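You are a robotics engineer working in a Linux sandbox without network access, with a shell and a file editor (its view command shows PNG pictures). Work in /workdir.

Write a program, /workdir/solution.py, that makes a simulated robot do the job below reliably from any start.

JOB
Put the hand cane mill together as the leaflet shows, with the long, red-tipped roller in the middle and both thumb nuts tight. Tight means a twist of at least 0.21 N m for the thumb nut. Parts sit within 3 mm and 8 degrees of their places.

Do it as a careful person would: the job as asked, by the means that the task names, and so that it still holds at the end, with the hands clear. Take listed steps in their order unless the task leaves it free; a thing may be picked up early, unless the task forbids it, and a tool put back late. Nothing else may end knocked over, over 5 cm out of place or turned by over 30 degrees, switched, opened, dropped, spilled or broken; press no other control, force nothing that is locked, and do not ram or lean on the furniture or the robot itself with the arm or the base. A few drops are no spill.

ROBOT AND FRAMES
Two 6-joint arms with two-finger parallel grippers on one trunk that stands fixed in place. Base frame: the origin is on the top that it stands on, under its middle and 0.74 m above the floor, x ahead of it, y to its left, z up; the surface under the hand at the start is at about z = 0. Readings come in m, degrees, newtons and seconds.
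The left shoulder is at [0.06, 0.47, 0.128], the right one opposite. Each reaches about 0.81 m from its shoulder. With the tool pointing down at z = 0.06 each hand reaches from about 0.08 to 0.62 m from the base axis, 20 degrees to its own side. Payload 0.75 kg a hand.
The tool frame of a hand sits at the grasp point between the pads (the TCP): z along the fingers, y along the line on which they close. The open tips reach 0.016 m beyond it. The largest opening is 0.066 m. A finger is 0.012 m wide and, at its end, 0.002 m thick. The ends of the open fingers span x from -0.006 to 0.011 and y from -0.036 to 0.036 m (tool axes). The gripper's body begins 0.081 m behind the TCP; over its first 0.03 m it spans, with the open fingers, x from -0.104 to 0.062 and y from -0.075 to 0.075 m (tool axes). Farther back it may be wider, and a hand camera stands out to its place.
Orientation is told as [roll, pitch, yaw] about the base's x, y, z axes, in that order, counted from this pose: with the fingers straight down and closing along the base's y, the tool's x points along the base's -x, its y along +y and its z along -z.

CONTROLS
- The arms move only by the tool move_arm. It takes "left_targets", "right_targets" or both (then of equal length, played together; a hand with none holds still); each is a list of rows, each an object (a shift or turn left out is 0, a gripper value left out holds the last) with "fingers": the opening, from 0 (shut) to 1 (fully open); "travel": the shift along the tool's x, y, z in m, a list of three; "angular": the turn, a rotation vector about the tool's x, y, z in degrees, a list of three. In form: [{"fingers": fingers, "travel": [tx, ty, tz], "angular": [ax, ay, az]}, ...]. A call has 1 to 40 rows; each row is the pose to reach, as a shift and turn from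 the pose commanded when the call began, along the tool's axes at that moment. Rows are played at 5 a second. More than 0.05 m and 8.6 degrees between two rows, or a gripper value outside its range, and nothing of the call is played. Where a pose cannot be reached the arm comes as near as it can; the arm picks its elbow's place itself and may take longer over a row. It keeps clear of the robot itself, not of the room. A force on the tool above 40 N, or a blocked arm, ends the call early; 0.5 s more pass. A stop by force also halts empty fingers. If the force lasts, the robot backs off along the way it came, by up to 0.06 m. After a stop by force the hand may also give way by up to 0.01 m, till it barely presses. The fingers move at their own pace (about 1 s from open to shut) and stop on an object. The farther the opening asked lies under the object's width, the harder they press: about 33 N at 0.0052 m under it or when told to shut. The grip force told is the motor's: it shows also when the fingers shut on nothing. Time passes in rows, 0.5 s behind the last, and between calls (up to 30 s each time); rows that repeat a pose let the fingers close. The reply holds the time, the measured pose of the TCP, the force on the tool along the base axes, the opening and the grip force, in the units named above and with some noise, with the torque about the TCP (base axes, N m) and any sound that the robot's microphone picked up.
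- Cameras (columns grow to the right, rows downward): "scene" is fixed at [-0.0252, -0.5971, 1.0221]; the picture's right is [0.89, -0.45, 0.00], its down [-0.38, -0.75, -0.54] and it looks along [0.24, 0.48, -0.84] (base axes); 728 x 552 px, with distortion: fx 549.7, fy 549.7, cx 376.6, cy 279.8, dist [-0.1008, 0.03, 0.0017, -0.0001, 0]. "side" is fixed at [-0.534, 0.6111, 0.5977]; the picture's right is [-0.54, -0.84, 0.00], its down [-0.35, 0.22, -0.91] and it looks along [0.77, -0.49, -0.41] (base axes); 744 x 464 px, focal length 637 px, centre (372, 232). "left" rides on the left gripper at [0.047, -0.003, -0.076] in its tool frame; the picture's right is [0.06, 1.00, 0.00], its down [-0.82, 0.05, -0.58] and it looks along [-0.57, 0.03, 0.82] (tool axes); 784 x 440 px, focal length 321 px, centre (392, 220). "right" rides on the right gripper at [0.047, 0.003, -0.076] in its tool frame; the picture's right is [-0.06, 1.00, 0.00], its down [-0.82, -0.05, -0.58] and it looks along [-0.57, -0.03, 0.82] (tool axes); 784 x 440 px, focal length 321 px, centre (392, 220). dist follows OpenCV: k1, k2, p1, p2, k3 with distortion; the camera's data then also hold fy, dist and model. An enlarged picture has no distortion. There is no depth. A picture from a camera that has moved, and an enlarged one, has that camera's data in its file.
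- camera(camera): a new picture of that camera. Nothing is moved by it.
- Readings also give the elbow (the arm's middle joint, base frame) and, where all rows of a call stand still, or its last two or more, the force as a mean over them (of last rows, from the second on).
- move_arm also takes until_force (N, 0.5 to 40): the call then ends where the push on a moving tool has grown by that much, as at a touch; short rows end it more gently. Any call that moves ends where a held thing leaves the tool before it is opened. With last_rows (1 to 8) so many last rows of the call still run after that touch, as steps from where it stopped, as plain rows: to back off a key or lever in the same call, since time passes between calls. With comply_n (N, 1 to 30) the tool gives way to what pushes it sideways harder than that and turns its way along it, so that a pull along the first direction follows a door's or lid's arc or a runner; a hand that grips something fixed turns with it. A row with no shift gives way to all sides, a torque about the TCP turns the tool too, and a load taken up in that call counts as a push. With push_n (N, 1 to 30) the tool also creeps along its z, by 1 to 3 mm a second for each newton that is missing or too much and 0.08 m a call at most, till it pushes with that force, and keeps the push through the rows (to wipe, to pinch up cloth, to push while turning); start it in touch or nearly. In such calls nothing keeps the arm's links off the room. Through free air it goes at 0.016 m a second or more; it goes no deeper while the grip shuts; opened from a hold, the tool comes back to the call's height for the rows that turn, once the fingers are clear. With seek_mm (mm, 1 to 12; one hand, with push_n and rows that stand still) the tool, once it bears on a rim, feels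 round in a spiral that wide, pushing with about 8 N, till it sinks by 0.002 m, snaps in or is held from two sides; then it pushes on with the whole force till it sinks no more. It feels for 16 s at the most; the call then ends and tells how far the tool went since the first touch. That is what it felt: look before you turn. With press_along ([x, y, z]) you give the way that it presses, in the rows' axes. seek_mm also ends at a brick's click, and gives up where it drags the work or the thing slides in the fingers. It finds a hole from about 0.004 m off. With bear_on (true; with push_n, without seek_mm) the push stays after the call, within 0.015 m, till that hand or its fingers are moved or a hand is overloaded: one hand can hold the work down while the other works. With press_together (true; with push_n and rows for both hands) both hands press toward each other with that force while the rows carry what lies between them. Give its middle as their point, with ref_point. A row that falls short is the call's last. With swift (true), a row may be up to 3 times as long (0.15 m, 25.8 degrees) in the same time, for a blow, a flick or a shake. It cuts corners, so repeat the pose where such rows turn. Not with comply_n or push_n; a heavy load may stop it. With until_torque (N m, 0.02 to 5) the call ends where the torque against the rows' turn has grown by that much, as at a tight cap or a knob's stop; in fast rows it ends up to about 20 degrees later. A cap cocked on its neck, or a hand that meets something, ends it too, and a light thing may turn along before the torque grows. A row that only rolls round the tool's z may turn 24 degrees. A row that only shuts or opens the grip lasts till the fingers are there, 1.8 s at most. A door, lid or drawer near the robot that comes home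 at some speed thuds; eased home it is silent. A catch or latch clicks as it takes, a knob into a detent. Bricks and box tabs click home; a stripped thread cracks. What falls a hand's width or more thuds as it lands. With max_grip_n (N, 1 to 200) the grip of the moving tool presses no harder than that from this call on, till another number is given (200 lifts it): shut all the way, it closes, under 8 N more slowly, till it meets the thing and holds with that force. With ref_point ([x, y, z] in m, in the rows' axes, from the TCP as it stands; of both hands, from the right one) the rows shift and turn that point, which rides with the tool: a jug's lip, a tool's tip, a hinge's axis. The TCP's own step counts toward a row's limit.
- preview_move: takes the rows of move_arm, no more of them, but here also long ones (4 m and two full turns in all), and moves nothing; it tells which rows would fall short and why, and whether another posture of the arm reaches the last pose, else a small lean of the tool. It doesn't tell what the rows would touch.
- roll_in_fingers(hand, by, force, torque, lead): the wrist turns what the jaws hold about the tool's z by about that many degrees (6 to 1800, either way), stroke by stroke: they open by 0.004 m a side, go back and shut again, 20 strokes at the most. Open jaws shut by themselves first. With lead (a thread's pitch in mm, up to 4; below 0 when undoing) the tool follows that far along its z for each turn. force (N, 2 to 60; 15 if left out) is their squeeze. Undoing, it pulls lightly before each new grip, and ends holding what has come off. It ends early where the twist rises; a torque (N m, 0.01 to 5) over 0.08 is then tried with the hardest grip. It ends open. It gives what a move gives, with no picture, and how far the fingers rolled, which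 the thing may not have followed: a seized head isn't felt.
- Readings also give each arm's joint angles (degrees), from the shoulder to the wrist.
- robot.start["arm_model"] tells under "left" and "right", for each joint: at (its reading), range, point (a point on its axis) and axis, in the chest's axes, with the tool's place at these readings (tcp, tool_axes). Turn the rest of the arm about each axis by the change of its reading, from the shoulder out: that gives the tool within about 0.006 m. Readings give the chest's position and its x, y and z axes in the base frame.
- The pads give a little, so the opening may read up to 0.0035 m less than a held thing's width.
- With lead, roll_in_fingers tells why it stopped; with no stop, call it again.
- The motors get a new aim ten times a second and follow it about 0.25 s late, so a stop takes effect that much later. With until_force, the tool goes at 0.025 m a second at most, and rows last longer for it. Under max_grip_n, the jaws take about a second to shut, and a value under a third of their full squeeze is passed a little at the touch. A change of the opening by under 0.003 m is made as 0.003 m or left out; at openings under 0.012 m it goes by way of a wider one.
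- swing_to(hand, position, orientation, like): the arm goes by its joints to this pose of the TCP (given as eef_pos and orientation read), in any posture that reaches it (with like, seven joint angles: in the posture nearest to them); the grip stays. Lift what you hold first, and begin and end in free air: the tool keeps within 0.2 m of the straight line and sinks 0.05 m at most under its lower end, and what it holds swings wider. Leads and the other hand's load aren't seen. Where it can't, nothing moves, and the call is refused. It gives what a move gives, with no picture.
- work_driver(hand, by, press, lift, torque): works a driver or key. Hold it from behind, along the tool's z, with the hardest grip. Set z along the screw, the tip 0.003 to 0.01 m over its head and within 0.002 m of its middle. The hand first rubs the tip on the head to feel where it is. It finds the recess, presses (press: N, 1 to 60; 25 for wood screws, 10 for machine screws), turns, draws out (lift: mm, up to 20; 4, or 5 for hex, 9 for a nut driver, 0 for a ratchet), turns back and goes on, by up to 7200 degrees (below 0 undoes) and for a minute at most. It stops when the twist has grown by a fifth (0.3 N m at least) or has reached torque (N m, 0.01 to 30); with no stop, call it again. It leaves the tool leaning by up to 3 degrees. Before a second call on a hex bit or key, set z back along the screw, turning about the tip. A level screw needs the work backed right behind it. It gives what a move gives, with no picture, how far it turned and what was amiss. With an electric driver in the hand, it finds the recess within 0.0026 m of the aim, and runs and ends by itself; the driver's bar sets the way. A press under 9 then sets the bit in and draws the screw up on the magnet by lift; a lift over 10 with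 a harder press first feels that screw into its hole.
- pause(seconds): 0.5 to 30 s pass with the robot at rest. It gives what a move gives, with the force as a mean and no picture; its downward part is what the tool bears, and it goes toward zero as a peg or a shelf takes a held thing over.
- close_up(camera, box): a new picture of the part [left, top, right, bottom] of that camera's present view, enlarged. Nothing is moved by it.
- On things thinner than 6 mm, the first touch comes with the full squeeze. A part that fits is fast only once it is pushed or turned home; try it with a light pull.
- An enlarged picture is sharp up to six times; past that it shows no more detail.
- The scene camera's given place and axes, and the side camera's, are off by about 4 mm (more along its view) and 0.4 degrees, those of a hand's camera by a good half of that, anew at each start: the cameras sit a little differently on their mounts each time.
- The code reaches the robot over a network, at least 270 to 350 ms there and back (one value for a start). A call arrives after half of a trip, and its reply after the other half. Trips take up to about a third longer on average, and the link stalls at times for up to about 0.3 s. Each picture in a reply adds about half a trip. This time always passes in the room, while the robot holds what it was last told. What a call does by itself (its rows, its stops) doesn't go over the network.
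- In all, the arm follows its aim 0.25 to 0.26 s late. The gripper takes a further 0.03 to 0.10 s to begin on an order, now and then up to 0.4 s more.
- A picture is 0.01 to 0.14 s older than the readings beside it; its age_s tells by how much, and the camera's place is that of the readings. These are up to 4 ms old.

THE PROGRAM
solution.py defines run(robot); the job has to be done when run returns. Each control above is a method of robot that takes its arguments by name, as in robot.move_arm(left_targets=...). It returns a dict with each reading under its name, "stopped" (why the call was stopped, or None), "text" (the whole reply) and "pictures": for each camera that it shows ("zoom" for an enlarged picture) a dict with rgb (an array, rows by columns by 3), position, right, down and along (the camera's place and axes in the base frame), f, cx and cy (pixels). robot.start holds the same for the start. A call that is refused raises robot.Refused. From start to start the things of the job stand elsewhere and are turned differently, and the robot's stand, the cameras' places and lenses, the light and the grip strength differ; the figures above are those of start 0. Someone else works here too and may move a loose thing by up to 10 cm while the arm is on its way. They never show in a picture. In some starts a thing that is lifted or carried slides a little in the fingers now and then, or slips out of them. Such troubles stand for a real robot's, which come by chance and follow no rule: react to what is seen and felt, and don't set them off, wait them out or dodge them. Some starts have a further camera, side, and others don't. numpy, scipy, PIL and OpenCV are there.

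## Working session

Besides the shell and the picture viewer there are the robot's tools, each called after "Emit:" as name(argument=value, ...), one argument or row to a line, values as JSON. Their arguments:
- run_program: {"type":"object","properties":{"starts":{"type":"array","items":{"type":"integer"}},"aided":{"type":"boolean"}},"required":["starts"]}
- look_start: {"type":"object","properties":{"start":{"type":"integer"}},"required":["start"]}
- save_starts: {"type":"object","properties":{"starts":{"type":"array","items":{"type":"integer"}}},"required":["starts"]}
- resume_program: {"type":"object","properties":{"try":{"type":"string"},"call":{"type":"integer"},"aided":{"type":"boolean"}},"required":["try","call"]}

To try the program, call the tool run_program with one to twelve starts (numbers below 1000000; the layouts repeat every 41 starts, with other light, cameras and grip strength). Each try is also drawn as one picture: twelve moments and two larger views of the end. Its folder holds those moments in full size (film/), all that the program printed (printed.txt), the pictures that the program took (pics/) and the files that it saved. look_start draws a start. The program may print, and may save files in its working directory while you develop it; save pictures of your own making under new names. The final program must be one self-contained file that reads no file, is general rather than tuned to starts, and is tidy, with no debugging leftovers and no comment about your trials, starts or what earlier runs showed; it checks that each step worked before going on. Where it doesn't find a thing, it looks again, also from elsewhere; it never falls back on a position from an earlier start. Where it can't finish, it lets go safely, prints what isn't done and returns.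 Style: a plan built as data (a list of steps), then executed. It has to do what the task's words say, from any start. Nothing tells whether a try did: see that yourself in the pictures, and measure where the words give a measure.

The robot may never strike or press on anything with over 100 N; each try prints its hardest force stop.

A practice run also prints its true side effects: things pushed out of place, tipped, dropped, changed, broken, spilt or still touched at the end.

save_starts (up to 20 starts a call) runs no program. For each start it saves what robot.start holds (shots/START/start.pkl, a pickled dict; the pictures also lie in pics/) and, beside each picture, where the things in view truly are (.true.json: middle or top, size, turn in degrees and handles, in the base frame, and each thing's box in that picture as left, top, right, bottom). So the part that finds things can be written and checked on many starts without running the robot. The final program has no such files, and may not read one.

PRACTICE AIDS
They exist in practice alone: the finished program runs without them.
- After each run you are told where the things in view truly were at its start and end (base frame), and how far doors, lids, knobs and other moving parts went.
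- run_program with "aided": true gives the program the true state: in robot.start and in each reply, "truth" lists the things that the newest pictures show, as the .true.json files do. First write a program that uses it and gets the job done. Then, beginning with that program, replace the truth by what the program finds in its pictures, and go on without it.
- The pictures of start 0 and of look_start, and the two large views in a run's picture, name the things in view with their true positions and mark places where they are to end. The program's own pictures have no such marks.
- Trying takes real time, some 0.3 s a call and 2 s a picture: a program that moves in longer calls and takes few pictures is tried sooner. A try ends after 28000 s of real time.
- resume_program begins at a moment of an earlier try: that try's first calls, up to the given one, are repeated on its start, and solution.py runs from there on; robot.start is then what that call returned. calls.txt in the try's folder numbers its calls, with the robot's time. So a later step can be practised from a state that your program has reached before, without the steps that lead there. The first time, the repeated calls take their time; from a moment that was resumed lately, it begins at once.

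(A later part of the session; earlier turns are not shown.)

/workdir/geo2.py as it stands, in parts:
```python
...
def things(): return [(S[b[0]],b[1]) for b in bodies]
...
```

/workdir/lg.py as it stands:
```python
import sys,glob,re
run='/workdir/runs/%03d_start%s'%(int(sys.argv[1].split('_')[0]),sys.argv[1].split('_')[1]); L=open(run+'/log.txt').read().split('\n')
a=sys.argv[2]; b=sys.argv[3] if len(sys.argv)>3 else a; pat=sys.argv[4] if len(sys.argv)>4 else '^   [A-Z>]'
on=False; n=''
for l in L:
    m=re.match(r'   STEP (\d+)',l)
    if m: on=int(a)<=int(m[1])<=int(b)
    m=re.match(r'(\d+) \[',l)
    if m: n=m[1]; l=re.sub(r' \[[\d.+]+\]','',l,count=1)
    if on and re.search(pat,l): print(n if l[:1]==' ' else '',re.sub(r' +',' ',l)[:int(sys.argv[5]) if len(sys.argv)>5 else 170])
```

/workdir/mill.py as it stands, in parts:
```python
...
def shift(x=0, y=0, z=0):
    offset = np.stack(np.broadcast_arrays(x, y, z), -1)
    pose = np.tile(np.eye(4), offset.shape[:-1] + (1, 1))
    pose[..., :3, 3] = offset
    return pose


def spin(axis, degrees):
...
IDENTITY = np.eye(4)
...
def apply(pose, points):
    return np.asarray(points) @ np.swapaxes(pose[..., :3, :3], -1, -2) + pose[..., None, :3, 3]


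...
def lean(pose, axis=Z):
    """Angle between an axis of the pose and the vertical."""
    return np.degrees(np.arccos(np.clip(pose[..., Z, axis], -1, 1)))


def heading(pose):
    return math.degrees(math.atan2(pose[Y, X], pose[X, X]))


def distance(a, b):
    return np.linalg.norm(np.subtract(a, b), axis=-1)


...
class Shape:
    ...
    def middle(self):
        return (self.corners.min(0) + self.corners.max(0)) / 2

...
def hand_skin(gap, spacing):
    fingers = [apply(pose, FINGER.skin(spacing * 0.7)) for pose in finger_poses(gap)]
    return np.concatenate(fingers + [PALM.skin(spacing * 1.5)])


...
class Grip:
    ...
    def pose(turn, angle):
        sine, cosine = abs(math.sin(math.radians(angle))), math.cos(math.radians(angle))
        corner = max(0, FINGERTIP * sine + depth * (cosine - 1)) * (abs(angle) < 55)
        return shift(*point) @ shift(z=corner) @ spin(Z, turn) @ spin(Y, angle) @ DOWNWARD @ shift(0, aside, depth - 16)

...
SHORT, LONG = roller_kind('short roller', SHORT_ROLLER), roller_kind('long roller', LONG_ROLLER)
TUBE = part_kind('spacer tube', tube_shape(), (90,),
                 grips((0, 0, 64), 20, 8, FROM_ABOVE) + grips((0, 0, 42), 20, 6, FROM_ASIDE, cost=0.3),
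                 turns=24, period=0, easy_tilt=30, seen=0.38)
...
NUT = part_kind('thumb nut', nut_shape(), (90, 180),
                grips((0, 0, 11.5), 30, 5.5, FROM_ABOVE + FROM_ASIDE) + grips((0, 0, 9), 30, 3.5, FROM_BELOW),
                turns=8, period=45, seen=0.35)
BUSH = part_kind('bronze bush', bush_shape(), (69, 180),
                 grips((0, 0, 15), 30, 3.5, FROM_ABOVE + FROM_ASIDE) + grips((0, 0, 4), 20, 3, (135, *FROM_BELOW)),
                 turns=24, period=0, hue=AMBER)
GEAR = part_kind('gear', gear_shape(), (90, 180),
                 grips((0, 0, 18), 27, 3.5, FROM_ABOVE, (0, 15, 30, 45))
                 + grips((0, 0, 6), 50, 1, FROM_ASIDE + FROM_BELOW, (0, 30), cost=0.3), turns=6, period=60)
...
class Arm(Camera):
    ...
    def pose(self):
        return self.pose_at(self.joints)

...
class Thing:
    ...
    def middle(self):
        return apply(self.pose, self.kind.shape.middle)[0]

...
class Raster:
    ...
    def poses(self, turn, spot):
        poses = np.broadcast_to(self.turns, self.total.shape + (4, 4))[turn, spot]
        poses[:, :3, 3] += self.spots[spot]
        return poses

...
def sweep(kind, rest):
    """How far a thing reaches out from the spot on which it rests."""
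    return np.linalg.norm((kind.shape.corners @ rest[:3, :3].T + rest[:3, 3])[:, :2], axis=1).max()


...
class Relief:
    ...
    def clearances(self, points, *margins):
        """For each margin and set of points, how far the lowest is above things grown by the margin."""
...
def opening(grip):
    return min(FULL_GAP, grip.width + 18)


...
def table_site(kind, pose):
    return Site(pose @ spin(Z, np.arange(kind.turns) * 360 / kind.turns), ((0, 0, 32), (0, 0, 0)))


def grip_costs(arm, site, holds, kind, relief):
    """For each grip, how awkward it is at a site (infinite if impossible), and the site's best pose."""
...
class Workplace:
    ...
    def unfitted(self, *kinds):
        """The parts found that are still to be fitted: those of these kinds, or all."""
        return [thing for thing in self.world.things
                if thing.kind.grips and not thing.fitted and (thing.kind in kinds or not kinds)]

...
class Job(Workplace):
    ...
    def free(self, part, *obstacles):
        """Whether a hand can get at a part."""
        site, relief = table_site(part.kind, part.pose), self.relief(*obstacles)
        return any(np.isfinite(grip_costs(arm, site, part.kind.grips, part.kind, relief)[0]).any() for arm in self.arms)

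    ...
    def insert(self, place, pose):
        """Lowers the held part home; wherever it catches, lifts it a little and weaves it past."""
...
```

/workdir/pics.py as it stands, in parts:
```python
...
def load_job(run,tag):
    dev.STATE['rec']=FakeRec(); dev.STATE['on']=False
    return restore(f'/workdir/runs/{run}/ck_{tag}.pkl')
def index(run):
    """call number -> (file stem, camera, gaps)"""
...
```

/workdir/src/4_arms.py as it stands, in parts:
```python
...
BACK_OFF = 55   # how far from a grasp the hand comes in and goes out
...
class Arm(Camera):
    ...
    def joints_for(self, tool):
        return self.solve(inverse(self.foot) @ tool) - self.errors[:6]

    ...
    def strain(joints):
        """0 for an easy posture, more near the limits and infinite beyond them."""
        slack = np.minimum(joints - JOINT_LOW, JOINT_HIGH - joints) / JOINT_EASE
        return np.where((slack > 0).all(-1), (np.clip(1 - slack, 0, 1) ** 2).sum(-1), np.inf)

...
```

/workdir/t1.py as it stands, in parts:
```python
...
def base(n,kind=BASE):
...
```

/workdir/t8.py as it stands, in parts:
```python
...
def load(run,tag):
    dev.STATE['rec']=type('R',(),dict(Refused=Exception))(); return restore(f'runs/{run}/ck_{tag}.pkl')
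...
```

```bash
cd /workdir; python3 lg.py 54_35 1 2 '^(   (CHOOSE|>|CANDS|ADD|FORGET))' 220 | cut -c1-260 | tail -70; echo ------; python3 lg.py 54_37 1 2 '^(   (CHOOSE|ADD|FORGET))' 220 | cut -c1-200 | tail -30; cat pics.py
```

```text
92  CANDS dbl0(376,264)=0.72 dbl0(366,268)=0.70 lle0(604,-33)=0.47 lle0(606,-39)=0.47 lle0(608,-34)=0.47 lle0(611,-34)=0.47 dbl0(366,288)=0.54 dbl0(371,283)=0.54 lle0(595,-134)=0.34 cpu 19
92  ADD draining block [376. 264. 20.] 0/-90
92  ADD leaflet [604. -33. 132.] 0/-96
92  CANDS bpl0(363,-78)=0.68 ccr0(174,-231)=0.63 ccr0(179,-251)=0.61 stu0(368,129)=0.56 stu0(366,177)=0.54 bbu0(126,76)=0.57 bbu0(71,93)=0.57 bbu0(124,76)=0.57 gge0(410,-334)=0.57 cpu 29
92  ADD bridge plate [363. -78. 6.] 0/85
92  ADD crank [ 174. -231. 36.] 0/104
92  ADD spacer tube [368. 129. 61.] 0/-10
92  ADD spacer tube [366. 177. 61.] 0/-9
92  ADD bronze bush [126. 76. 9.] 0/-0
92  ADD bronze bush [71. 93. 9.] 0/-6
92  ADD gear [ 410. -334. 11.] 0/-9
92  CANDS tnu0(251,-400)=0.66 lro0(225,241)=0.55 tnu0(438,-170)=0.59 sro0(225,242)=0.48 sro0(528,371)=0.45 lro0(519,389)=0.34 lro0(530,375)=0.33 tnu0(434,-173)=0.34 tnu0(438,-166)=0.32 cpu 59
92  ADD thumb nut [ 251. -400. 8.] 0/4
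92  ADD thumb nut [ 438. -170. 8.] 0/3
105  CANDS gge0(90,-58)=0.66 gge0(91,-57)=0.66 gge0(90,-59)=0.66 gge180(90,-58)=0.45 gge180(89,-66)=0.31 gge90(109,-62)=0.11 gge180(114,-60)=0.09 gge90(110,-54)=0.09 gge90(110,-71)=0.07 cpu 63
105  ADD gear [ 90. -58. 11.] 0/-17
117  CANDS gge0(76,97)=0.17 gge90(106,95)=0.16 gge0(127,72)=0.15 gge180(129,71)=0.14 gge180(76,97)=0.14 gge0(127,81)=0.13 gge90(102,70)=0.11 gge180(127,82)=0.10 gge90(103,70)=0.10 cpu 68
128  CANDS gge0(78,99)=0.17 gge0(72,100)=0.17 gge180(76,100)=0.15 gge90(182,53)=0.12 gge0(129,84)=0.12 gge90(180,68)=0.10 gge90(179,75)=0.08 gge180(128,84)=0.08 gge180(74,75)=0.06 cpu 73
139  CANDS lro0(224,245)=0.60 lro0(219,234)=0.42 sro0(224,245)=0.40 lro0(235,248)=0.36 sro0(239,239)=0.25 sro0(211,223)=0.23 sro90(257,280)=0.15 sro90(229,253)=0.13 sro90(237,273)=0.12 cpu 82
139  ADD long roller [224. 245. 74.] 0/17
150  CANDS sro0(516,386)=0.46 lro0(517,383)=0.32 lro0(500,386)=0.30 sro0(501,382)=0.28 sro0(542,397)=0.24 lro0(536,385)=0.23 lro90(556,412)=0.11 sro90(571,431)=0.11 sro90(547,405)=0.11 cpu 90
150  ADD short roller [516. 386. 63.] 0/-5
161  CANDS sro0(352,153)=0.15 lro90(448,119)=0.15 sro90(370,212)=0.14 lro0(390,155)=0.14 sro0(388,155)=0.13 sro90(465,119)=0.13 sro0(402,176)=0.12 lro90(462,133)=0.12 lro0(425,185)=0.10 cpu 99
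161  CANDS gge0(270,-529)=0.51 bbu0(242,-102)=0.45 bbu0(230,340)=0.45 gge90(172,-209)=0.39 bbu0(77,82)=0.38 bbu0(244,-41)=0.37 gge180(270,-528)=0.36 bbu180(245,-98)=0.36 bbu180(244,-48)=0.35 cpu 137
161  ADD gear [ 270. -529. 11.] 0/-8
172  CANDS bbu0(240,-102)=0.20 bbu180(244,-104)=0.19 bbu180(244,-98)=0.19 bbu0(247,-102)=0.19 bbu0(238,-55)=0.18 bbu180(248,-102)=0.16 bbu69(245,-50)=0.15 bbu69(243,-48)=0.13 bbu69(244,-98)=0.11 cpu 138
183  CANDS bbu0(230,340)=0.67 bbu0(229,340)=0.67 bbu0(230,341)=0.67 bbu180(230,338)=0.20 bbu180(224,340)=0.17 bbu69(225,339)=0.15 bbu180(228,342)=0.15 bbu69(227,338)=0.13 bbu69(225,342)=0.12 cpu 140
183  ADD bronze bush [230. 340. 9.] 0/-6
195  CANDS lro90(316,-64)=0.23 lro90(318,15)=0.21 sro90(320,1)=0.20 sro90(317,-53)=0.18 lro90(317,-64)=0.18 sro90(316,-35)=0.17 lro0(295,22)=0.16 lro0(360,-62)=0.14 lro0(328,22)=0.10 cpu 147
206  CANDS sro90(347,220)=0.20 lro90(344,122)=0.17 lro0(385,151)=0.15 sro90(347,162)=0.13 sro0(387,154)=0.12 lro90(438,115)=0.12 lro0(426,161)=0.10 lro90(438,104)=0.09 sro90(435,120)=0.09 cpu 155
239  CANDS sro90(498,119)=0.26 sro90(514,125)=0.25 sro90(492,108)=0.23 sro0(409,185)=0.23 sro90(505,114)=0.20 sro0(387,156)=0.20 sro0(387,138)=0.18 sro0(398,174)=0.16 sro0(416,168)=0.15 cpu 171
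251  CANDS lro90(496,134)=0.23 sro90(470,115)=0.17 sro90(495,113)=0.16 lro0(537,62)=0.16 sro90(487,114)=0.14 lro90(458,118)=0.13 lro90(451,112)=0.13 sro0(529,59)=0.12 sro0(541,155)=0.09 cpu 180
262  CANDS lro90(376,165)=0.15 sro0(389,155)=0.14 sro90(459,122)=0.14 sro0(399,171)=0.14 sro0(353,163)=0.13 sro90(469,140)=0.13 lro0(387,153)=0.13 lro90(449,121)=0.13 lro90(348,225)=0.12 cpu 189
273  CANDS lro0(383,147)=0.15 sro0(387,154)=0.13 lro90(448,118)=0.13 lro90(448,102)=0.12 sro90(449,115)=0.12 sro90(447,105)=0.12 lro0(372,200)=0.12 sro0(399,170)=0.11 sro90(431,119)=0.11 cpu 198
------
85  ADD draining block [424. 368. 20.] 0/-90
85  ADD leaflet [654. 103. 132.] 0/-89
85  ADD bridge plate [469. 42. 6.] 0/-83
85  ADD bronze bush [121. 82. 9.] 0/6
85  ADD crank [ 459. -246. 36.] 0/99
85  ADD spacer tube [425. 278. 61.] 0/-9
85  ADD bronze bush [152. 191. 9.] 0/0
85  ADD spacer tube [424. 228. 61.] 0/9
85  ADD gear [ 223. -174. 11.] 0/-33
85  ADD thumb nut [219. 96. 8.] 0/7
85  ADD thumb nut [ 106. -185. 8.] 0/-26
96  ADD gear [ 234. -344. 11.] 0/15
107  ADD bronze bush [254. 344. 9.] 0/6
118  ADD gear [ 73. -273. 11.] 0/47
129  ADD short roller [525. 429. 63.] 0/23
140  ADD short roller [317. 445. 63.] 0/10
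151  ADD long roller [218. 266. 74.] 0/25
"""pictures of a run, as Picture objects calibrated by a checkpoint"""
import dev,re,json,glob
from dev import *
class FakeRec:
    def log(s,*a): pass
    n=0
    class Refused(Exception): pass
def load_job(run,tag):
    dev.STATE['rec']=FakeRec(); dev.STATE['on']=False
    return restore(f'/workdir/runs/{run}/ck_{tag}.pkl')
def index(run):
    """call number -> (file stem, camera, gaps)"""
    files=sorted(f[:-5] for f in glob.glob(f'/workdir/runs/{run}/pics/*.json') if not f.split('/')[-1].startswith('000') and 'true' not in f)
    files.sort(key=lambda f:int(f.split('/')[-1].split('_')[0]))
    files=files[-len(re.findall(r'(?m)^\d+ \S+ (?:camera|close_up)',open(f'/workdir/runs/{run}/log.txt').read())):] if len(files) and int(files[0].split('/')[-1].split('_')[0])>100 else files
    out={}; gap={'l':66,'r':66}; k=0
    for l in open(f'/workdir/runs/{run}/log.txt'):
        mm=re.match(r'(\d+) \[\S+ (\w+) t=\S+ (\w+)?',l)
        if not mm: continue
        g=re.search(r' ([lr]) \[.* gap ([\d.]+)',l)
        if g: gap[g[1]]=float(g[2])
        if mm[2] in('camera','close_up'): out[int(mm[1])]=(files[k],mm[3],dict(gap),mm[2]); k+=1
    return out
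def picture(job,entry):
    stem,name,gap,_=entry; d=json.load(open(stem+'.json')); d['rgb']=cv2.imread(stem+'.png')[...,::-1].copy()
    cam=next(c for c in job.arms+job.cameras if c.name==name); bl=[]
    if isinstance(cam,Arm):
        bl=[(FINGER,inverse(cam.mount)@p) for p in finger_poses(gap[name[0]])]
    return Picture(cam,d,bl)
def parked_picture(job,entry):
    p=picture(job,entry)
    for a in job.arms: a.joints=PARKED.copy(); a.gap=66
    if not isinstance(p.camera,Arm):
        back=inverse(p.view); p.blockers=[(s,back@q) for a in job.arms for s,q in a.solids()]
    return p
def survey_pictures(run,job):
    """the pictures of the first search of the table"""
    ix=index(run); L=open(f'/workdir/runs/{run}/log.txt').read().split('\n'); n=0; s1=e=None
    for l in L:
        if l[:1].isdigit(): n=int(l.split()[0])
        if l.startswith('   STEP 1'): s1=n
        if s1 and 'CANDS' in l: e=n; break
    cal=[c for c in ix if c<=s1 and ix[c][1] in('left','right')][-12:]
    return {c:parked_picture(job,ix[c]) for c in cal+[c for c in ix if s1<c<=e and (ix[c][1] in('left','right') or ix[c][3]=='close_up')]}
```

View /workdir/shots/35/pics/000_scene.png

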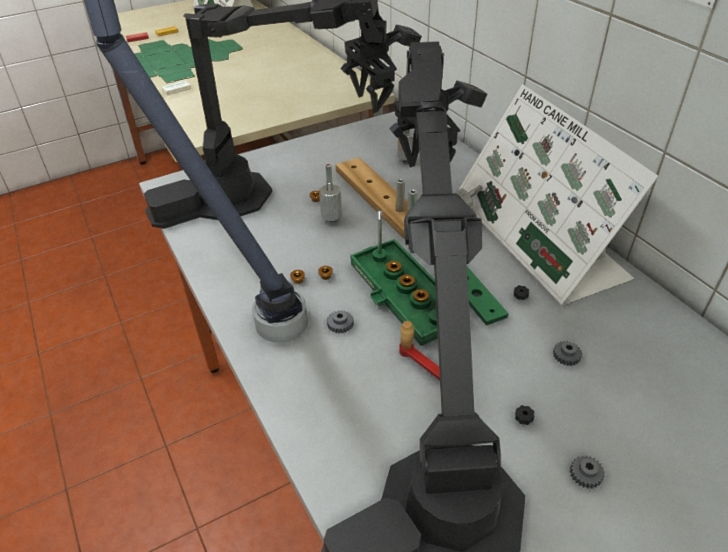

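```bash
cd /workdir; cat > tmp/m35.py <<'E'
import sys; sys.path.insert(0,'/workdir')
from pics import *
job=load_job('054_start35',1)
ix=index('054_start35')
sel=[c for c in ix if 239<c<=251]
print([(c,ix[c][1],ix[c][3]) for c in sel])
ims=[cv2.resize(cv2.imread(ix[c][0]+'.png'),(640,400)) for c in sel if ix[c][3]=='close_up']
while len(ims)%2: ims.append(np.zeros_like(ims[0]))
cv2.imwrite('tmp/v.jpg',np.vstack([np.hstack(ims[i:i+2]) for i in range(0,len(ims),2)]))
E
python3 tmp/m35.py; python3 - <<'E'
import json,glob
for f in glob.glob('/workdir/shots/35/pics/*.true.json')[:4]:
    for t in json.load(open(f)) if isinstance(json.load(open(f)),list) else json.load(open(f)).get('things',[]):
        if 'roller' in str(t.get('name','')) or 'leaf' in str(t.get('name','')): print(f[-20:],t)
E
```

```text
[(241, 'left', 'camera'), (242, 'left', 'close_up'), (244, 'left', 'camera'), (245, 'left', 'close_up'), (248, 'scene', 'camera'), (249, 'side', 'camera'), (250, 'scene', 'close_up'), (251, 'side', 'close_up')]
s/000_side.true.json {'name': 'short roller', 'centre': [0.499, 0.112, 0.038], 'size': [0.048, 0.048, 0.128], 'yaw': 103.0, 'tilt': 70, 'foot_top_z': [-0.015, 0.092], 'box': [400, 207, 430, 232]}
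s/000_side.true.json {'name': 'long roller', 'centre': [0.233, 0.244, 0.075], 'size': [0.048, 0.048, 0.15], 'yaw': 16.0, 'tilt': 0, 'foot_top_z': [0.0, 0.15], 'box': [319, 191, 334, 235]}
s/000_side.true.json {'name': 'short roller', 'centre': [0.525, 0.381, 0.064], 'size': [0.048, 0.048, 0.128], 'yaw': 175.0, 'tilt': 0, 'foot_top_z': [0.0, 0.129], 'box': [369, 171, 382, 203]}
/000_scene.true.json {'name': 'short roller', 'centre': [0.499, 0.112, 0.038], 'size': [0.048, 0.048, 0.128], 'yaw': 103.0, 'tilt': 70, 'foot_top_z': [-0.015, 0.092], 'box': [454, 184, 483, 207]}
/000_scene.true.json {'name': 'long roller', 'centre': [0.233, 0.244, 0.075], 'size': [0.048, 0.048, 0.15], 'yaw': 16.0, 'tilt': 0, 'foot_top_z': [0.0, 0.15], 'box': [319, 164, 342, 222]}
/000_scene.true.json {'name': 'short roller', 'centre': [0.525, 0.381, 0.064], 'size': [0.048, 0.048, 0.128], 'yaw': 175.0, 'tilt': 0, 'foot_top_z': [0.0, 0.129], 'box': [397, 129, 414, 162]}
/000_right.true.json {'name': 'short roller', 'centre': [0.499, 0.112, 0.038], 'size': [0.048, 0.048, 0.128], 'yaw': 103.0, 'tilt': 70, 'foot_top_z': [-0.015, 0.092], 'box': [514, 237, 532, 281]}
/000_right.true.json {'name': 'long roller', 'centre': [0.233, 0.244, 0.075], 'size': [0.048, 0.048, 0.15], 'yaw': 16.0, 'tilt': 0, 'foot_top_z': [0.0, 0.15]}
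/000_right.true.json {'name': 'short roller', 'centre': [0.525, 0.381, 0.064], 'size': [0.048, 0.048, 0.128], 'yaw': 175.0, 'tilt': 0, 'foot_top_z': [0.0, 0.129], 'box': [740, 205, 784, 217]}
s/000_left.true.json {'name': 'short roller', 'centre': [0.499, 0.112, 0.038], 'size': [0.048, 0.048, 0.128], 'yaw': 103.0, 'tilt': 70, 'foot_top_z': [-0.015, 0.092], 'box': [206, 137, 255, 166]}
s/000_left.true.json {'name': 'long roller', 'centre': [0.233, 0.244, 0.075], 'size': [0.048, 0.048, 0.15], 'yaw': 16.0, 'tilt': 0, 'foot_top_z': [0.0, 0.15]}
s/000_left.true.json {'name': 'short roller', 'centre': [0.525, 0.381, 0.064], 'size': [0.048, 0.048, 0.128], 'yaw': 175.0, 'tilt': 0, 'foot_top_z': [0.0, 0.129], 'box': [443, 180, 495, 259]}
```

View /workdir/tmp/v.jpg

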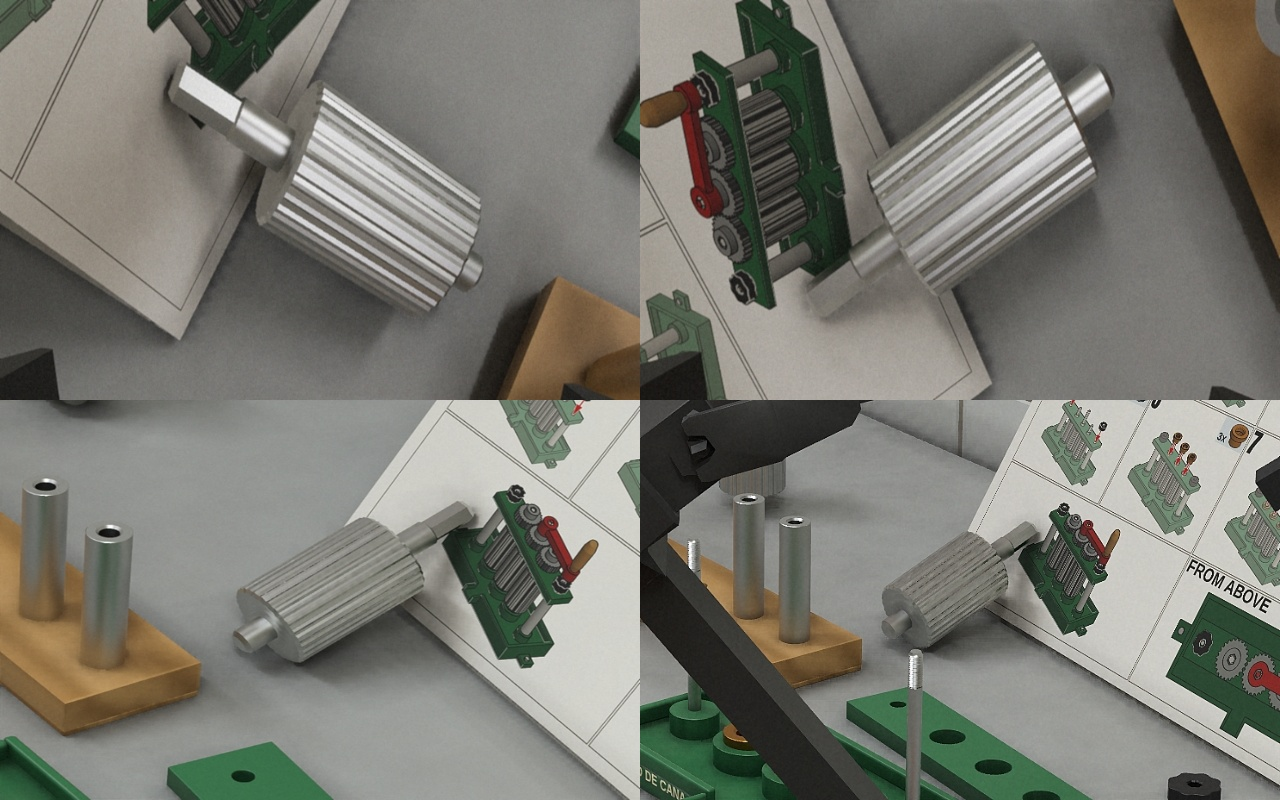

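```bash
cd /workdir; cat > tmp/m37.py <<'E'
import sys; sys.path.insert(0,'/workdir')
from pics import *
for tag in (1,2):
    job=load_job('054_start37',tag)
    print('base',job.base.pose[:3,3].round(1),heading(job.base.pose))
    for p in job.unfitted():
        print(p.kind.name,p.middle.round(),job.free(p),job.free(p,(FINISHED_MILL,job.base.pose)))
nut=min(job.unfitted(NUT),key=lambda p:distance(p.middle[:2],(219,96)))
for name,obst in (('none',()),('mill',((FINISHED_MILL,job.base.pose),))):
    site,relief=table_site(NUT,nut.pose),job.relief(*obst)
    for arm in job.arms:
        print(name,arm.name,grip_costs(arm,site,NUT.grips,NUT,relief)[0].round(1))
E
python3 tmp/m37.py; cat runs/051_start37/printed.txt 2>/dev/null | head; ls runs/051_start37 | head
```

```text
base [299.2  53.4   0. ] 0.04730118260273386
bridge plate [470.  42.   6.] True True
bronze bush [122.  80.   9.] True True
crank [ 459. -245.   36.] True True
spacer tube [425. 278.  61.] True True
bronze bush [152. 191.   9.] True True
spacer tube [425. 228.  61.] True True
gear [ 223. -175.   11.] True True
thumb nut [219.  96.   8.] False False
thumb nut [ 107. -185.    8.] True True
gear [ 232. -345.   11.] True True
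bronze bush [254. 344.   9.] True True
gear [  73. -273.   11.] True True
short roller [525. 429.  63.] True True
short roller [316. 445.  63.] True True
long roller [218. 266.  74.] True True
base [299.2  53.4   0. ] 0.04730118260273386
bridge plate [470.  42.   6.] True True
bronze bush [122.  80.   9.] True True
crank [ 459. -245.   36.] True True
spacer tube [425. 278.  61.] True True
bronze bush [152. 191.   9.] True True
spacer tube [425. 228.  61.] True True
gear [ 223. -175.   11.] True True
thumb nut [219.  96.   8.] False False
thumb nut [ 107. -185.    8.] True True
gear [ 232. -345.   11.] True True
bronze bush [254. 344.   9.] True True
gear [  73. -273.   11.] True True
short roller [525. 429.  63.] True True
short roller [316. 445.  63.] True True
long roller [218. 266.  74.] True True
none left [inf inf inf inf inf inf inf inf inf inf inf inf inf inf inf inf inf inf inf inf inf inf inf inf inf inf inf inf inf inf inf]
none right [inf inf inf inf inf inf inf inf inf inf inf inf inf inf inf inf inf inf inf inf inf inf inf inf inf inf inf inf inf inf inf]
mill left [inf inf inf inf inf inf inf inf inf inf inf inf inf inf inf inf inf inf inf inf inf inf inf inf inf inf inf inf inf inf inf]
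mill right [inf inf inf inf inf inf inf inf inf inf inf inf inf inf inf inf inf inf inf inf inf inf inf inf inf inf inf inf inf inf inf]
Trying to fit the right thumb nut: missed the bronze bush
Trying to fit the right thumb nut: cannot get at a thumb nut
Trying to fit the right thumb nut: cannot get at a thumb nut
Trying to fit the right thumb nut: cannot get at a thumb nut
Trying to fit the right thumb nut: cannot get at a thumb nut
Trying to fit the right thumb nut: cannot get at a thumb nut
Trying to fit the right thumb nut: cannot get at a thumb nut
Trying to fit the right thumb nut: cannot get at a thumb nut
Trying to fit the right thumb nut: cannot get at a thumb nut
Not done: fit the right thumb nut; tighten the right thumb nut; fit the middle bush; fit the left bush; fit the right bush; fit the middle gear; fit the left gear; fit the right gear; fit the crank; take the hands away
calls.txt
film
film.png
pics
printed.txt
solution.py
```

```bash
cd /workdir; cat >> tmp/m37.py <<'E'
print(nut.pose.round(2))
site,relief=table_site(NUT,nut.pose),job.relief()
for arm in job.arms:
  for gi,grip in enumerate(NUT.grips):
    tools=site.poses@grip.pose
    tilt=180-lean(tools)
    if tilt.min()>53: continue
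    row=[]
    for t in tools:
        ways=np.array([shift(z=32)@t,t,t@shift(z=-BACK_OFF*.4),t@shift(z=-BACK_OFF)])
        j=arm.joints_for(ways); s=arm.strain(j)
        skin=hand_skin(opening(grip),7); pts=apply(ways,skin)
        c=relief.clearances(pts,TIGHT)[0].min()
        row.append(('%5.1f'%c)+('*' if np.isfinite(s).all() else ' '))
    print(arm.name,gi,tilt[0].round(),' '.join(row))
E
python3 tmp/m37.py | tail -42; cat src/4_arms.py
```

```text
gear [  73. -273.   11.] True True
short roller [525. 429.  63.] True True
short roller [316. 445.  63.] True True
long roller [218. 266.  74.] True True
none left [inf inf inf inf inf inf inf inf inf inf inf inf inf inf inf inf inf inf inf inf inf inf inf inf inf inf inf inf inf inf inf]
none right [inf inf inf inf inf inf inf inf inf inf inf inf inf inf inf inf inf inf inf inf inf inf inf inf inf inf inf inf inf inf inf]
mill left [inf inf inf inf inf inf inf inf inf inf inf inf inf inf inf inf inf inf inf inf inf inf inf inf inf inf inf inf inf inf inf]
mill right [inf inf inf inf inf inf inf inf inf inf inf inf inf inf inf inf inf inf inf inf inf inf inf inf inf inf inf inf inf inf inf]
[[  0.99  -0.12  -0.   219.04]
 [  0.12   0.99  -0.    96.35]
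 [  0.     0.     1.    -0.01]
 [  0.     0.     0.     1.  ]]
left 6 51.0 -149.8  -16.4  -20.7  -19.9  -90.4* -83.0* -44.3    5.7 
left 7 45.0 -48.4  -14.9  -20.7  -16.1* -77.4* -68.4* -20.7    5.7 
left 8 37.0 -16.1  -13.1  -20.7  -14.8* -53.5* -45.9* -20.7*   5.7 
left 9 29.0 -17.1  -14.4  -20.7  -13.6* -32.4* -17.7* -20.7*   5.7 
left 10 21.0 -18.2  -16.0  -20.7  -12.5* -21.3* -18.9* -20.7*  -0.2*
left 11 14.0 -19.2* -17.5* -20.7  -11.7* -21.3* -18.7* -20.7*  -1.8*
left 12 7.0 -19.7* -19.1* -20.7* -11.0* -21.3* -20.7* -20.7*  -8.4*
left 13 0.0 -21.3* -20.7* -20.7* -10.5* -21.3* -20.7* -20.7* -10.5*
left 14 7.0 -21.3* -27.3* -20.7*  -8.4* -19.7* -19.1* -20.7* -11.0*
left 15 14.0 -21.3* -35.9* -20.7*  -1.8* -19.2* -17.5* -20.7* -11.7*
left 16 21.0 -21.3* -44.5* -20.7*  -0.2* -18.2  -16.0  -20.7* -12.5*
left 17 29.0 -31.7* -52.4* -49.7*   5.7  -17.1  -14.4  -20.7* -13.6*
left 18 37.0 -53.5* -58.9* -81.5*   5.7  -68.4  -13.1  -20.7* -14.8*
left 19 45.0 -78.8* -69.6* -116.8    5.7  -168.4  -14.9  -20.7  -16.1*
left 20 51.0 -90.4* -83.5* -134.1   -0.4  -223.7  -16.4  -20.7  -26.7 
right 6 51.0 -149.8  -16.4  -20.7* -19.9* -90.4  -83.0  -44.3    5.7 
right 7 45.0 -48.4  -14.9  -20.7* -16.1* -77.4  -68.4  -20.7    5.7 
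right 8 37.0 -16.1  -13.1  -20.7* -14.8* -53.5  -45.9  -20.7    5.7 
right 9 29.0 -17.1  -14.4  -20.7* -13.6* -32.4  -17.7  -20.7    5.7 
right 10 21.0 -18.2  -16.0  -20.7* -12.5* -21.3  -18.9  -20.7   -0.2 
right 11 14.0 -19.2  -17.5  -20.7* -11.7* -21.3  -18.7  -20.7   -1.8 
right 12 7.0 -19.7  -19.1  -20.7* -11.0* -21.3  -20.7  -20.7   -8.4 
right 13 0.0 -21.3  -20.7  -20.7  -10.5  -21.3  -20.7  -20.7  -10.5 
right 14 7.0 -21.3  -27.3  -20.7   -8.4  -19.7  -19.1  -20.7* -11.0*
right 15 14.0 -21.3  -35.9  -20.7   -1.8  -19.2  -17.5  -20.7* -11.7*
right 16 21.0 -21.3  -44.5  -20.7   -0.2  -18.2  -16.0  -20.7* -12.5*
right 17 29.0 -31.7  -52.4  -49.7    5.7  -17.1  -14.4  -20.7* -13.6*
right 18 37.0 -53.5  -58.9  -81.5    5.7  -68.4  -13.1  -20.7* -14.8*
right 19 45.0 -78.8  -69.6  -116.8    5.7  -168.4  -14.9  -20.7* -16.1*
right 20 51.0 -90.4  -83.5  -134.1   -0.4  -223.7  -16.4  -20.7* -26.7*
# ---------------------------------------------------------------- cameras and arms

class Camera:
    """A fixed camera; `errors` says how far it sits from where it is said to be."""
    doubt = spread(5, 0.5)

    def __init__(self, robot, name):
        self.robot, self.name = robot, name
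        self.errors = np.zeros(len(self.doubt))

    def picture(self, arms, box=None):
        """A new picture, or an enlarged part of one, in which these arms may stand in the way."""
        if box is None:
            data = self.robot.camera(camera=self.name)['pictures'][self.name]
        else:
            data = self.robot.close_up(camera=self.name, box=[float(v) for v in box])['pictures']['zoom']
        back = inverse(self.view(read_camera_pose(data)))
        arms = sorted(arms, key=lambda arm: arm is not self)
        return Picture(self, data, [(shape, back @ pose) for arm in arms for shape, pose in arm.solids(arm is self)])

    def view(self, read_pose, change=0):
        """Where the camera truly is when its pose reads so."""
        return nudge(read_pose, self.errors + change)

    def correct(self, change):
        self.errors = self.errors + change


UPPER_ARM, CROOK, FOREARM, HAND = math.hypot(60, 300), math.degrees(math.atan2(60, 300)), 300, 200
FULL_GAP = 66
BACK_OFF = 55   # how far from a grasp the hand comes in and goes out
LOAD = 2        # where in an arm's solids the held part stands
JOINT_LOW, JOINT_HIGH = np.array([-64, -98, 27, -120, 12, -169]), np.array([75.5, 66, 168, 120, 123, 169])
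JOINT_EASE = np.array([4, 10, 22, 40, 15, 8])       # so near a limit a posture counts as strained
JOINT_LEVER = np.array([8, 8, 5, 3.5, 3.5, 1.3])    # mm that the hand moves per degree


class Arm(Camera):
    """An arm and its camera.  Its errors are joint offsets and twists of its foot and its camera."""
    doubt = np.r_[1.2, 0.5, 0.6, 3.5, 1.2, 3.5, spread((4, 4, 1), 0.35), spread(2.5, 0.25)]

    def __init__(self, robot, name):
        super().__init__(robot, name)
        self.side = -1 if name == 'left' else 1
        self.shoulder = shift(60, -470 * self.side, 128)
        self.lag = np.zeros(6)      # what the joints trail by, beyond sag and friction
        self.load = None            # the part that it holds
        self.shut = False
        self.berth = 12             # the room that the hand likes to leave the arm's own foot
        self.bumps = []             # poses in which it was stopped
        self.note(robot.start)
        self.aim = self.read_pose   # the commanded pose, to which rows are relative
        self.astray = True          # whether that pose is known only roughly
        self.lens = inverse(self.read_pose) @ read_camera_pose(robot.start['pictures'][name])

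    def links(self, joints):
        """Poses of the elbow, the wrist and the tool, seen from the shoulder."""
        q = np.moveaxis(joints, -1, 0)
        elbow = spin(Z, self.side * q[0]) @ spin(Y, q[1]) @ shift(60, 0, 300) @ spin(Y, q[2] - 90)
        wrist = elbow @ shift(FOREARM) @ spin(X, self.side * q[3]) @ spin(Y, q[4]) @ spin(X, self.side * q[5])
        return elbow, wrist, wrist @ shift(HAND) @ spin(Y, 90)

    def solve(self, tool):
        """Joints for tool poses seen from the shoulder; not a number where out of reach."""
        x, y, z = np.moveaxis(tool[..., :3, 3] - HAND * tool[..., :3, Z], -1, 0)
        span = np.sqrt(x * x + y * y + z * z)
        with np.errstate(invalid='ignore'):
            rise = np.arccos((UPPER_ARM ** 2 + span ** 2 - FOREARM ** 2) / (2 * UPPER_ARM * span))
            bend = np.arccos((UPPER_ARM ** 2 + FOREARM ** 2 - span ** 2) / (2 * UPPER_ARM * FOREARM))
        waist = np.degrees(np.arctan2(y, x))
        shoulder = np.degrees(np.arctan2(np.hypot(x, y), z) - rise) - CROOK
        elbow = 180 + CROOK - np.degrees(bend)
        rest = spin(Y, 90 - shoulder - elbow) @ spin(Z, -waist) @ tool @ spin(Y, -90)
        return np.stack([self.side * waist, shoulder, elbow,
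                         self.side * np.degrees(np.arctan2(rest[..., 1, 0], -rest[..., 2, 0])),
                         np.degrees(np.arccos(np.clip(rest[..., 0, 0], -1, 1))),
                         self.side * np.degrees(np.arctan2(rest[..., 0, 1], rest[..., 0, 2]))], -1)

    @property
    def foot(self):
        return nudge(self.shoulder, self.errors[6:12])

    @property
    def mount(self):
        return nudge(self.lens, self.errors[12:])

    def pose_at(self, joints):
        """Where the tool truly is when the joints read so."""
        return self.foot @ self.links(joints + self.errors[:6])[-1]

    def joints_for(self, tool):
        return self.solve(inverse(self.foot) @ tool) - self.errors[:6]

    @property
    def pose(self):
        return self.pose_at(self.joints)

    def view(self, read_pose, change=0):
        errors = self.errors + change
        joints = self.solve(inverse(self.shoulder) @ read_pose @ inverse(self.lens))
        tool = nudge(self.shoulder, errors[6:12]) @ self.links(joints + errors[:6])[-1]
        return tool @ nudge(self.lens, errors[12:])

    def solids(self, own_view=False):
        """The (shape, pose) of its fingers, of what they hold and, but for its own view, of the rest."""
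        tool = self.pose
        solids = [(FINGER, tool @ pose) for pose in finger_poses(self.gap)]
        if self.load:
            solids.append((self.load.kind.shape, tool @ self.load.in_hand))
        if not own_view:
            forearm = self.foot @ self.links(self.joints)[0]
            upper_arm = forearm @ spin(Y, CROOK - self.joints[2]) @ shift(-UPPER_ARM)
            solids += [(PALM, tool), (LIMB, forearm), (LIMB, upper_arm)]
        return solids

    @property
    def skin(self):
        """Points on the hand and then on what it holds, in the tool's frame."""
        held = [apply(self.load.in_hand, self.load.kind.shape.skin(9))] if self.load else []
        return np.concatenate([hand_skin(round(self.gap), 14), *held])

    @staticmethod
    def strain(joints):
        """0 for an easy posture, more near the limits and infinite beyond them."""
        slack = np.minimum(joints - JOINT_LOW, JOINT_HIGH - joints) / JOINT_EASE
        return np.where((slack > 0).all(-1), (np.clip(1 - slack, 0, 1) ** 2).sum(-1), np.inf)

    def crowding(self, joints, skin):
        """0 for a hand well away from the arm's own foot, more where the robot may refuse to go."""
        x, y, z = apply(self.links(joints)[-1], skin).T
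        beyond = np.array([np.hypot(x, y) - 116, z + 48])
        room = np.hypot(*np.maximum(beyond, 0)) + np.minimum(beyond.max(0), 0)
        return (max(0, self.berth - room.min()) / 3) ** 2

    def reaches(self, tool):
        return np.isfinite(self.strain(self.joints_for(tool)))

    def note(self, reply):
        roll, pitch, yaw = reply[self.name + '_orientation']
        place = shift(*np.multiply(reply[self.name + '_eef_pos'], 1000))
        self.read_pose = place @ spin(Z, yaw) @ spin(Y, pitch) @ spin(X, roll) @ DOWNWARD
        self.joints = self.solve(inverse(self.shoulder) @ self.read_pose)
        self.gap = 1000 * reply[self.name + '_finger_gap']
        return reply

    def lose_aim(self):
        self.aim, self.astray = self.read_pose, True

    def regain_aim(self):
        """Commands the present posture outright, where the robot accepts that."""
        joints = self.holding(self.joints)[0]
        aim = self.shoulder @ self.links(joints)[-1]
        angles = Rotation.from_matrix((aim @ DOWNWARD)[:3, :3]).as_euler('xyz', degrees=True)
        with contextlib.suppress(self.robot.Refused):
            reply = self.note(self.robot.swing_to(hand=self.name, position=(aim[:3, 3] / 1000).tolist(),
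                                                  orientation=angles.tolist(), like=np.insert(joints, 2, 0).tolist()))
            self.aim, self.astray = aim, False
            self.check(reply)

    def check(self, reply):
        """Raises trouble if a move was stopped or fell far short."""
        if reply['stopped'] or 'out of reach' in reply['text']:
            self.lose_aim()
            self.berth += 3 * ("robot's body" in reply['text'])
            self.bumps += [self.pose] * bool(reply['stopped'])
            shortfall = max(map(float, re.findall(r'short by (\d+\.\d+) m', reply['text'])), default=np.inf)
            if reply['stopped'] or shortfall > 0.007:
                raise Trouble(f"{self.name} arm stopped: {reply['stopped'] or 'out of reach'}")

    def send(self, aims, **settings):
        rows = []
        for aim in aims:
            twist = twist_from(IDENTITY, inverse(self.aim) @ aim)
            rows.append(dict(travel=(twist[:3] / 1000).tolist(), angular=np.degrees(twist[3:]).tolist(), **settings))
        reply = self.note(self.robot.move_arm(**{self.name + '_targets': rows}))
        self.aim = aims[-1]
        self.check(reply)

    def set_gap(self, gap):
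        self.shut = gap == 0
        self.send([self.aim] * 2, fingers=float(np.clip(gap / FULL_GAP, 0, 1)))

    def roll(self, gap, degrees, **limits):
        """Sets the fingers and rolls the hand; gives the twist that it ends with, or None if a limit ended it."""
        angles = np.linspace(0, degrees, int(abs(degrees) / 23) + 2)[1:]
        rows = [dict(fingers=gap / FULL_GAP)] * 2 + [dict(angular=[0, 0, float(angle)]) for angle in angles]
        self.shut = gap == 0
        reply = self.note(self.robot.move_arm(**{self.name + '_targets': rows}, **limits))
        if reply['stopped']:
            return self.lose_aim()
        self.aim = self.aim @ spin(Z, degrees)
        return -self.read_pose[:3, Z] @ reply[self.name + '_wrist_torque']

    def roll_to(self, gap, angle, **limits):
        return self.roll(gap, angle - self.side * self.joints[5], **limits)

    def holding(self, joints):
        """The commands that hold postures against the sag, and the play that friction leaves round them."""
        sag = 0.0036 * (np.linalg.norm(self.links(joints)[1][..., :2, 3], axis=-1, keepdims=True) - 80)
        return (joints - self.lag - sag * (0, 1, 0, 0, 0, 0) - (0, 0, 0.45, 0, 0, 0),
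                (0.15, 0.55, 0.5, 0.15, 0.15, 0.1) + sag * (0, 0.4, 0, 0, 0, 0))

    def play(self, path, learn=True):
        """Runs on from the first of these postures through the rest, leading each joint by its sag and friction."""
        if np.isnan(path).any() or np.abs(np.diff(path, axis=0)).max() > 12:
            raise Trouble(f'{self.name} arm cannot move that way')
        centre, friction = self.holding(path[1:])
        way = np.diff(path, axis=0) * JOINT_LEVER
        led = centre + friction * np.clip(way / (0.1 * np.abs(way).max(1, keepdims=True) + 1e-9), -1, 1)
        self.send(self.shoulder @ self.links(np.r_[led, led[[-1, -1]], centre[-1:]])[-1])
        if learn:
            self.lag = self.lag + 0.4 * np.clip(self.joints - path[-1], -1.5, 1.5)

    def travel(self, joints):
        """A smooth move, straight in the joints; slow with a straight elbow, where friction reads as a great force."""
        start, change = self.joints, joints - self.joints
        poses = self.pose_at(start + np.linspace(0, 1, 9)[:, None] * change)
        steps = np.array([twist_from(a, b) for a, b in zip(poses, poses[1:])])
        rows = 8 * max(np.linalg.norm(steps[:, :3], axis=1).max() / 21,
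                       np.degrees(np.linalg.norm(steps[:, 3:], axis=1)).max() / 4.4)
        rows = (rows + 3) * np.interp(min(start[2], joints[2]), (48, 66), (2.2, 1)) - 3
        pieces = int(rows / 33) + 1
        time = np.linspace(0, 1, int(rows / pieces) + 4)[:, None]
        for piece in range(pieces):
            self.play(start + change * (piece + time * time * (3 - 2 * time)) / pieces)

    def glide(self, tool, pace=5, learn=True):
        """A slow move along a straight line, at `pace` mm a row."""
        twist = twist_from(tool, self.pose)
        turn = np.degrees(np.linalg.norm(twist[3:]))
        if turn < 1:
            twist[3:] = 0
        rows = min(36, int(max(np.linalg.norm(twist[:3]) / pace, turn / 2.5)) + 1)
        self.play(self.joints_for(np.array([nudge(tool, twist * left) for left in np.linspace(1, 0, rows + 1)])), learn)

    def back_off(self):
        """Draws the hand back from where it has let go, as far as it can."""
        tool = self.pose
        ways = np.array([tool @ shift(z=-BACK_OFF), shift(z=40) @ tool, tool @ shift(z=-25), shift(z=12) @ tool])
        if self.reaches(ways).any():
            self.glide(ways[self.reaches(ways).argmax()], 7)
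```

```bash
cd /workdir; cat > tmp/m37b.py <<'E'
import sys; sys.path.insert(0,'/workdir')
from pics import *
import mill,time
job=load_job('054_start37',1)
base=job.base
job.world.things[:]=[base]
job.inventory=Counter()
rng=np.random.default_rng(0)
def spots(kind,by,n):
    base.pose=shift(300,by,0); rel=job.relief(); r=sweep(kind,IDENTITY)
    p=np.c_[rng.uniform(150,450,20000),rng.uniform(by-250,by+250,20000)]
    room=rel.room(p); ok=(room>r+5)&(room<r+20)
    return p[ok][:n]
for kind in (NUT,BUSH,GEAR,TUBE,SHORT):
  for by in (50,150,-50):
    P=spots(kind,by,70); res=[]
    for xy in P:
        part=Thing(kind,shift(*xy,0)@spin(Z,rng.uniform(0,360))); job.world.things[:]=[base,part]
        row=[]
        for spare in (18,12,8):
            mill.opening=lambda grip,s=spare:min(66,grip.width+s)
            row.append(bool(row and row[-1]) or job.free(part))
        res.append(row)
    res=np.array(res); job.world.things[:]=[base]
    print(kind.name,by,(~res).sum(0),[tuple(map(int,p-(300,by))) for p in P[~res[:,-1]]][:14],flush=True)
E
time python3 tmp/m37b.py; cat dev.py | head -60
```

```text
thumb nut 50 [0 0 0] []
thumb nut 150 [0 0 0] []
thumb nut -50 [1 1 0] []
bronze bush 50 [0 0 0] []
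bronze bush 150 [0 0 0] []
bronze bush -50 [0 0 0] []
gear 50 [0 0 0] []
gear 150 [0 0 0] []
gear -50 [0 0 0] []
spacer tube 50 [0 0 0] []
spacer tube 150 [0 0 0] []
spacer tube -50 [0 0 0] []
short roller 50 [0 0 0] []
short roller 150 [0 0 0] []
short roller -50 [0 0 0] []
"""development harness: recording, truth, overlays, checkpoints, mock robot"""
import os
for v in ('OMP_NUM_THREADS','OPENBLAS_NUM_THREADS'): os.environ[v]='1'
import sys,pickle,time,traceback,builtins
import numpy as np, cv2
import mill as m
from mill import *
cv2.setNumThreads(1)
np.set_printoptions(suppress=True,linewidth=200,precision=2)
KINDS={k.name:k for k in (BASE,BLOCK,LEAFLET,SHORT,LONG,TUBE,PLATE,NUT,BUSH,GEAR,CRANK)}
LIMIT=[3000]; Arm.berth=12; Arm.bumps=[]
class Overtime(Exception): pass
class Rec:
    def __init__(s,robot): s.r=robot; s.start=robot.start; s.Refused=robot.Refused; s.n=0; s.truth=robot.start.get('truth'); s.f=open('log.txt','w'); s.last=robot.start; s.wall=time.time()
    def __getattr__(s,n):
        if n.startswith('__'): raise AttributeError(n)
        def f(**k):
            t0=time.time(); r=getattr(s.r,n)(**k); s.n+=1; t1=time.time(); w=f'[{t0-s.wall:.1f}+{t1-t0:.1f}]'; s.wall=t1
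            if r.get('truth'): s.truth=r['truth']
            if (r.get('t') or 0)>LIMIT[0]: raise Overtime()
            if 'left_eef_pos' in r: s.last=r
            extra=[l for l in r['text'].split('\n') if not l.startswith(('left_','right_','t:','chest','left joints allow','right joints allow'))] if n not in('camera','close_up') else ''
            h=k.get('hand') or ('left' if 'left_targets' in k else 'right' if 'right_targets' in k else None); info=k.get('camera','')
            if h and h+'_eef_pos' in r: info=f"{h[0]} {np.array(r[h+'_eef_pos'])*1000} {np.array(r[h+'_orientation'])} gap {r[h+'_finger_gap']*1000:.1f} grip {r[h+'_gripper_force']} F {r[h+'_contact_force']}"
            s.f.write(f"{s.n} {w} {n} t={r.get('t')} {info} {r['stopped'] or ''} {extra or ''}\n"); s.f.flush()
            return r
        return f
    def log(s,*a): s.f.write('   '+' '.join(map(str,a))+'\n'); s.f.flush()
def truth_pose(t):
    k=KINDS[t['name']]; c=np.array(t['centre'])*1000
    if t['tilt']<5: return shift(c[0],c[1],22 if k is TUBE and c[2]>50 else 0)@spin(Z,t['yaw'])@shift(-51.5 if k is CRANK else 0)
    return shift(c[0],c[1])@spin(Z,t['yaw'])@min(k.rests,key=lambda r:abs(lean(r)-t['tilt']))
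def draw(picture,things,blockers=(),colour=(255,0,255),im=None):
    im=picture.rgb[...,::-1].copy() if im is None else im
    for shape,pose in things:
        o=Outline(picture,shape,pose,list(blockers),260)
        if len(o.marks):
            for u in o.project(pose)[0]: cv2.circle(im,(int(u[0]*16),int(u[1]*16)),9,colour,-1,cv2.LINE_AA,4)
    return im
STATE=dict(rec=None,pic=None,im=None,k=0,keep=[])
_match=m.match
def flush():
    if STATE['im'] is not None: cv2.imwrite(f"ov/{STATE['k']:03d}.jpg",STATE['im'],[1,88]); STATE['im']=None
def match(picture,kind,pose,cov,blockers):
    r=_match(picture,kind,pose,cov,blockers); rec=STATE['rec']; shape=kind.shape
    if rec and r.length and STATE.get('on',True):
        if STATE['pic'] is not picture: flush(); STATE.update(pic=picture,im=picture.rgb[...,::-1].copy(),k=rec.n)
        name=[k.name for k in KINDS.values() if k.shape is shape]; name=name[0] if name else '?'
        rec.log(f"{name}: sup {r.support:.2f} sur {r.surprise:.1f} len {r.length:.0f} d",twist_from(pose,r.pose)*[1,1,1,57.3,57.3,57.3])
        draw(picture,[(shape,r.pose)],blockers,(255,0,255) if r.support>(KINDS[name].seen if name in KINDS else .4) else (0,255,255),STATE['im'])
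    return r
m.match=match
def start(robot):
    rec=STATE['rec']=Rec(robot); os.makedirs('ov',exist_ok=True)
    def pr(*a,**k):
        builtins.print(*a,**k); rec.log('>',*a)
        if isinstance(sys.exception(),ValueError): builtins.print(traceback.format_exc()[-500:])
    m.print=pr
    return rec
def seed_truth(job,truth,base):
real	1m5.480s
user	1m1.855s
sys	0m3.580s
```

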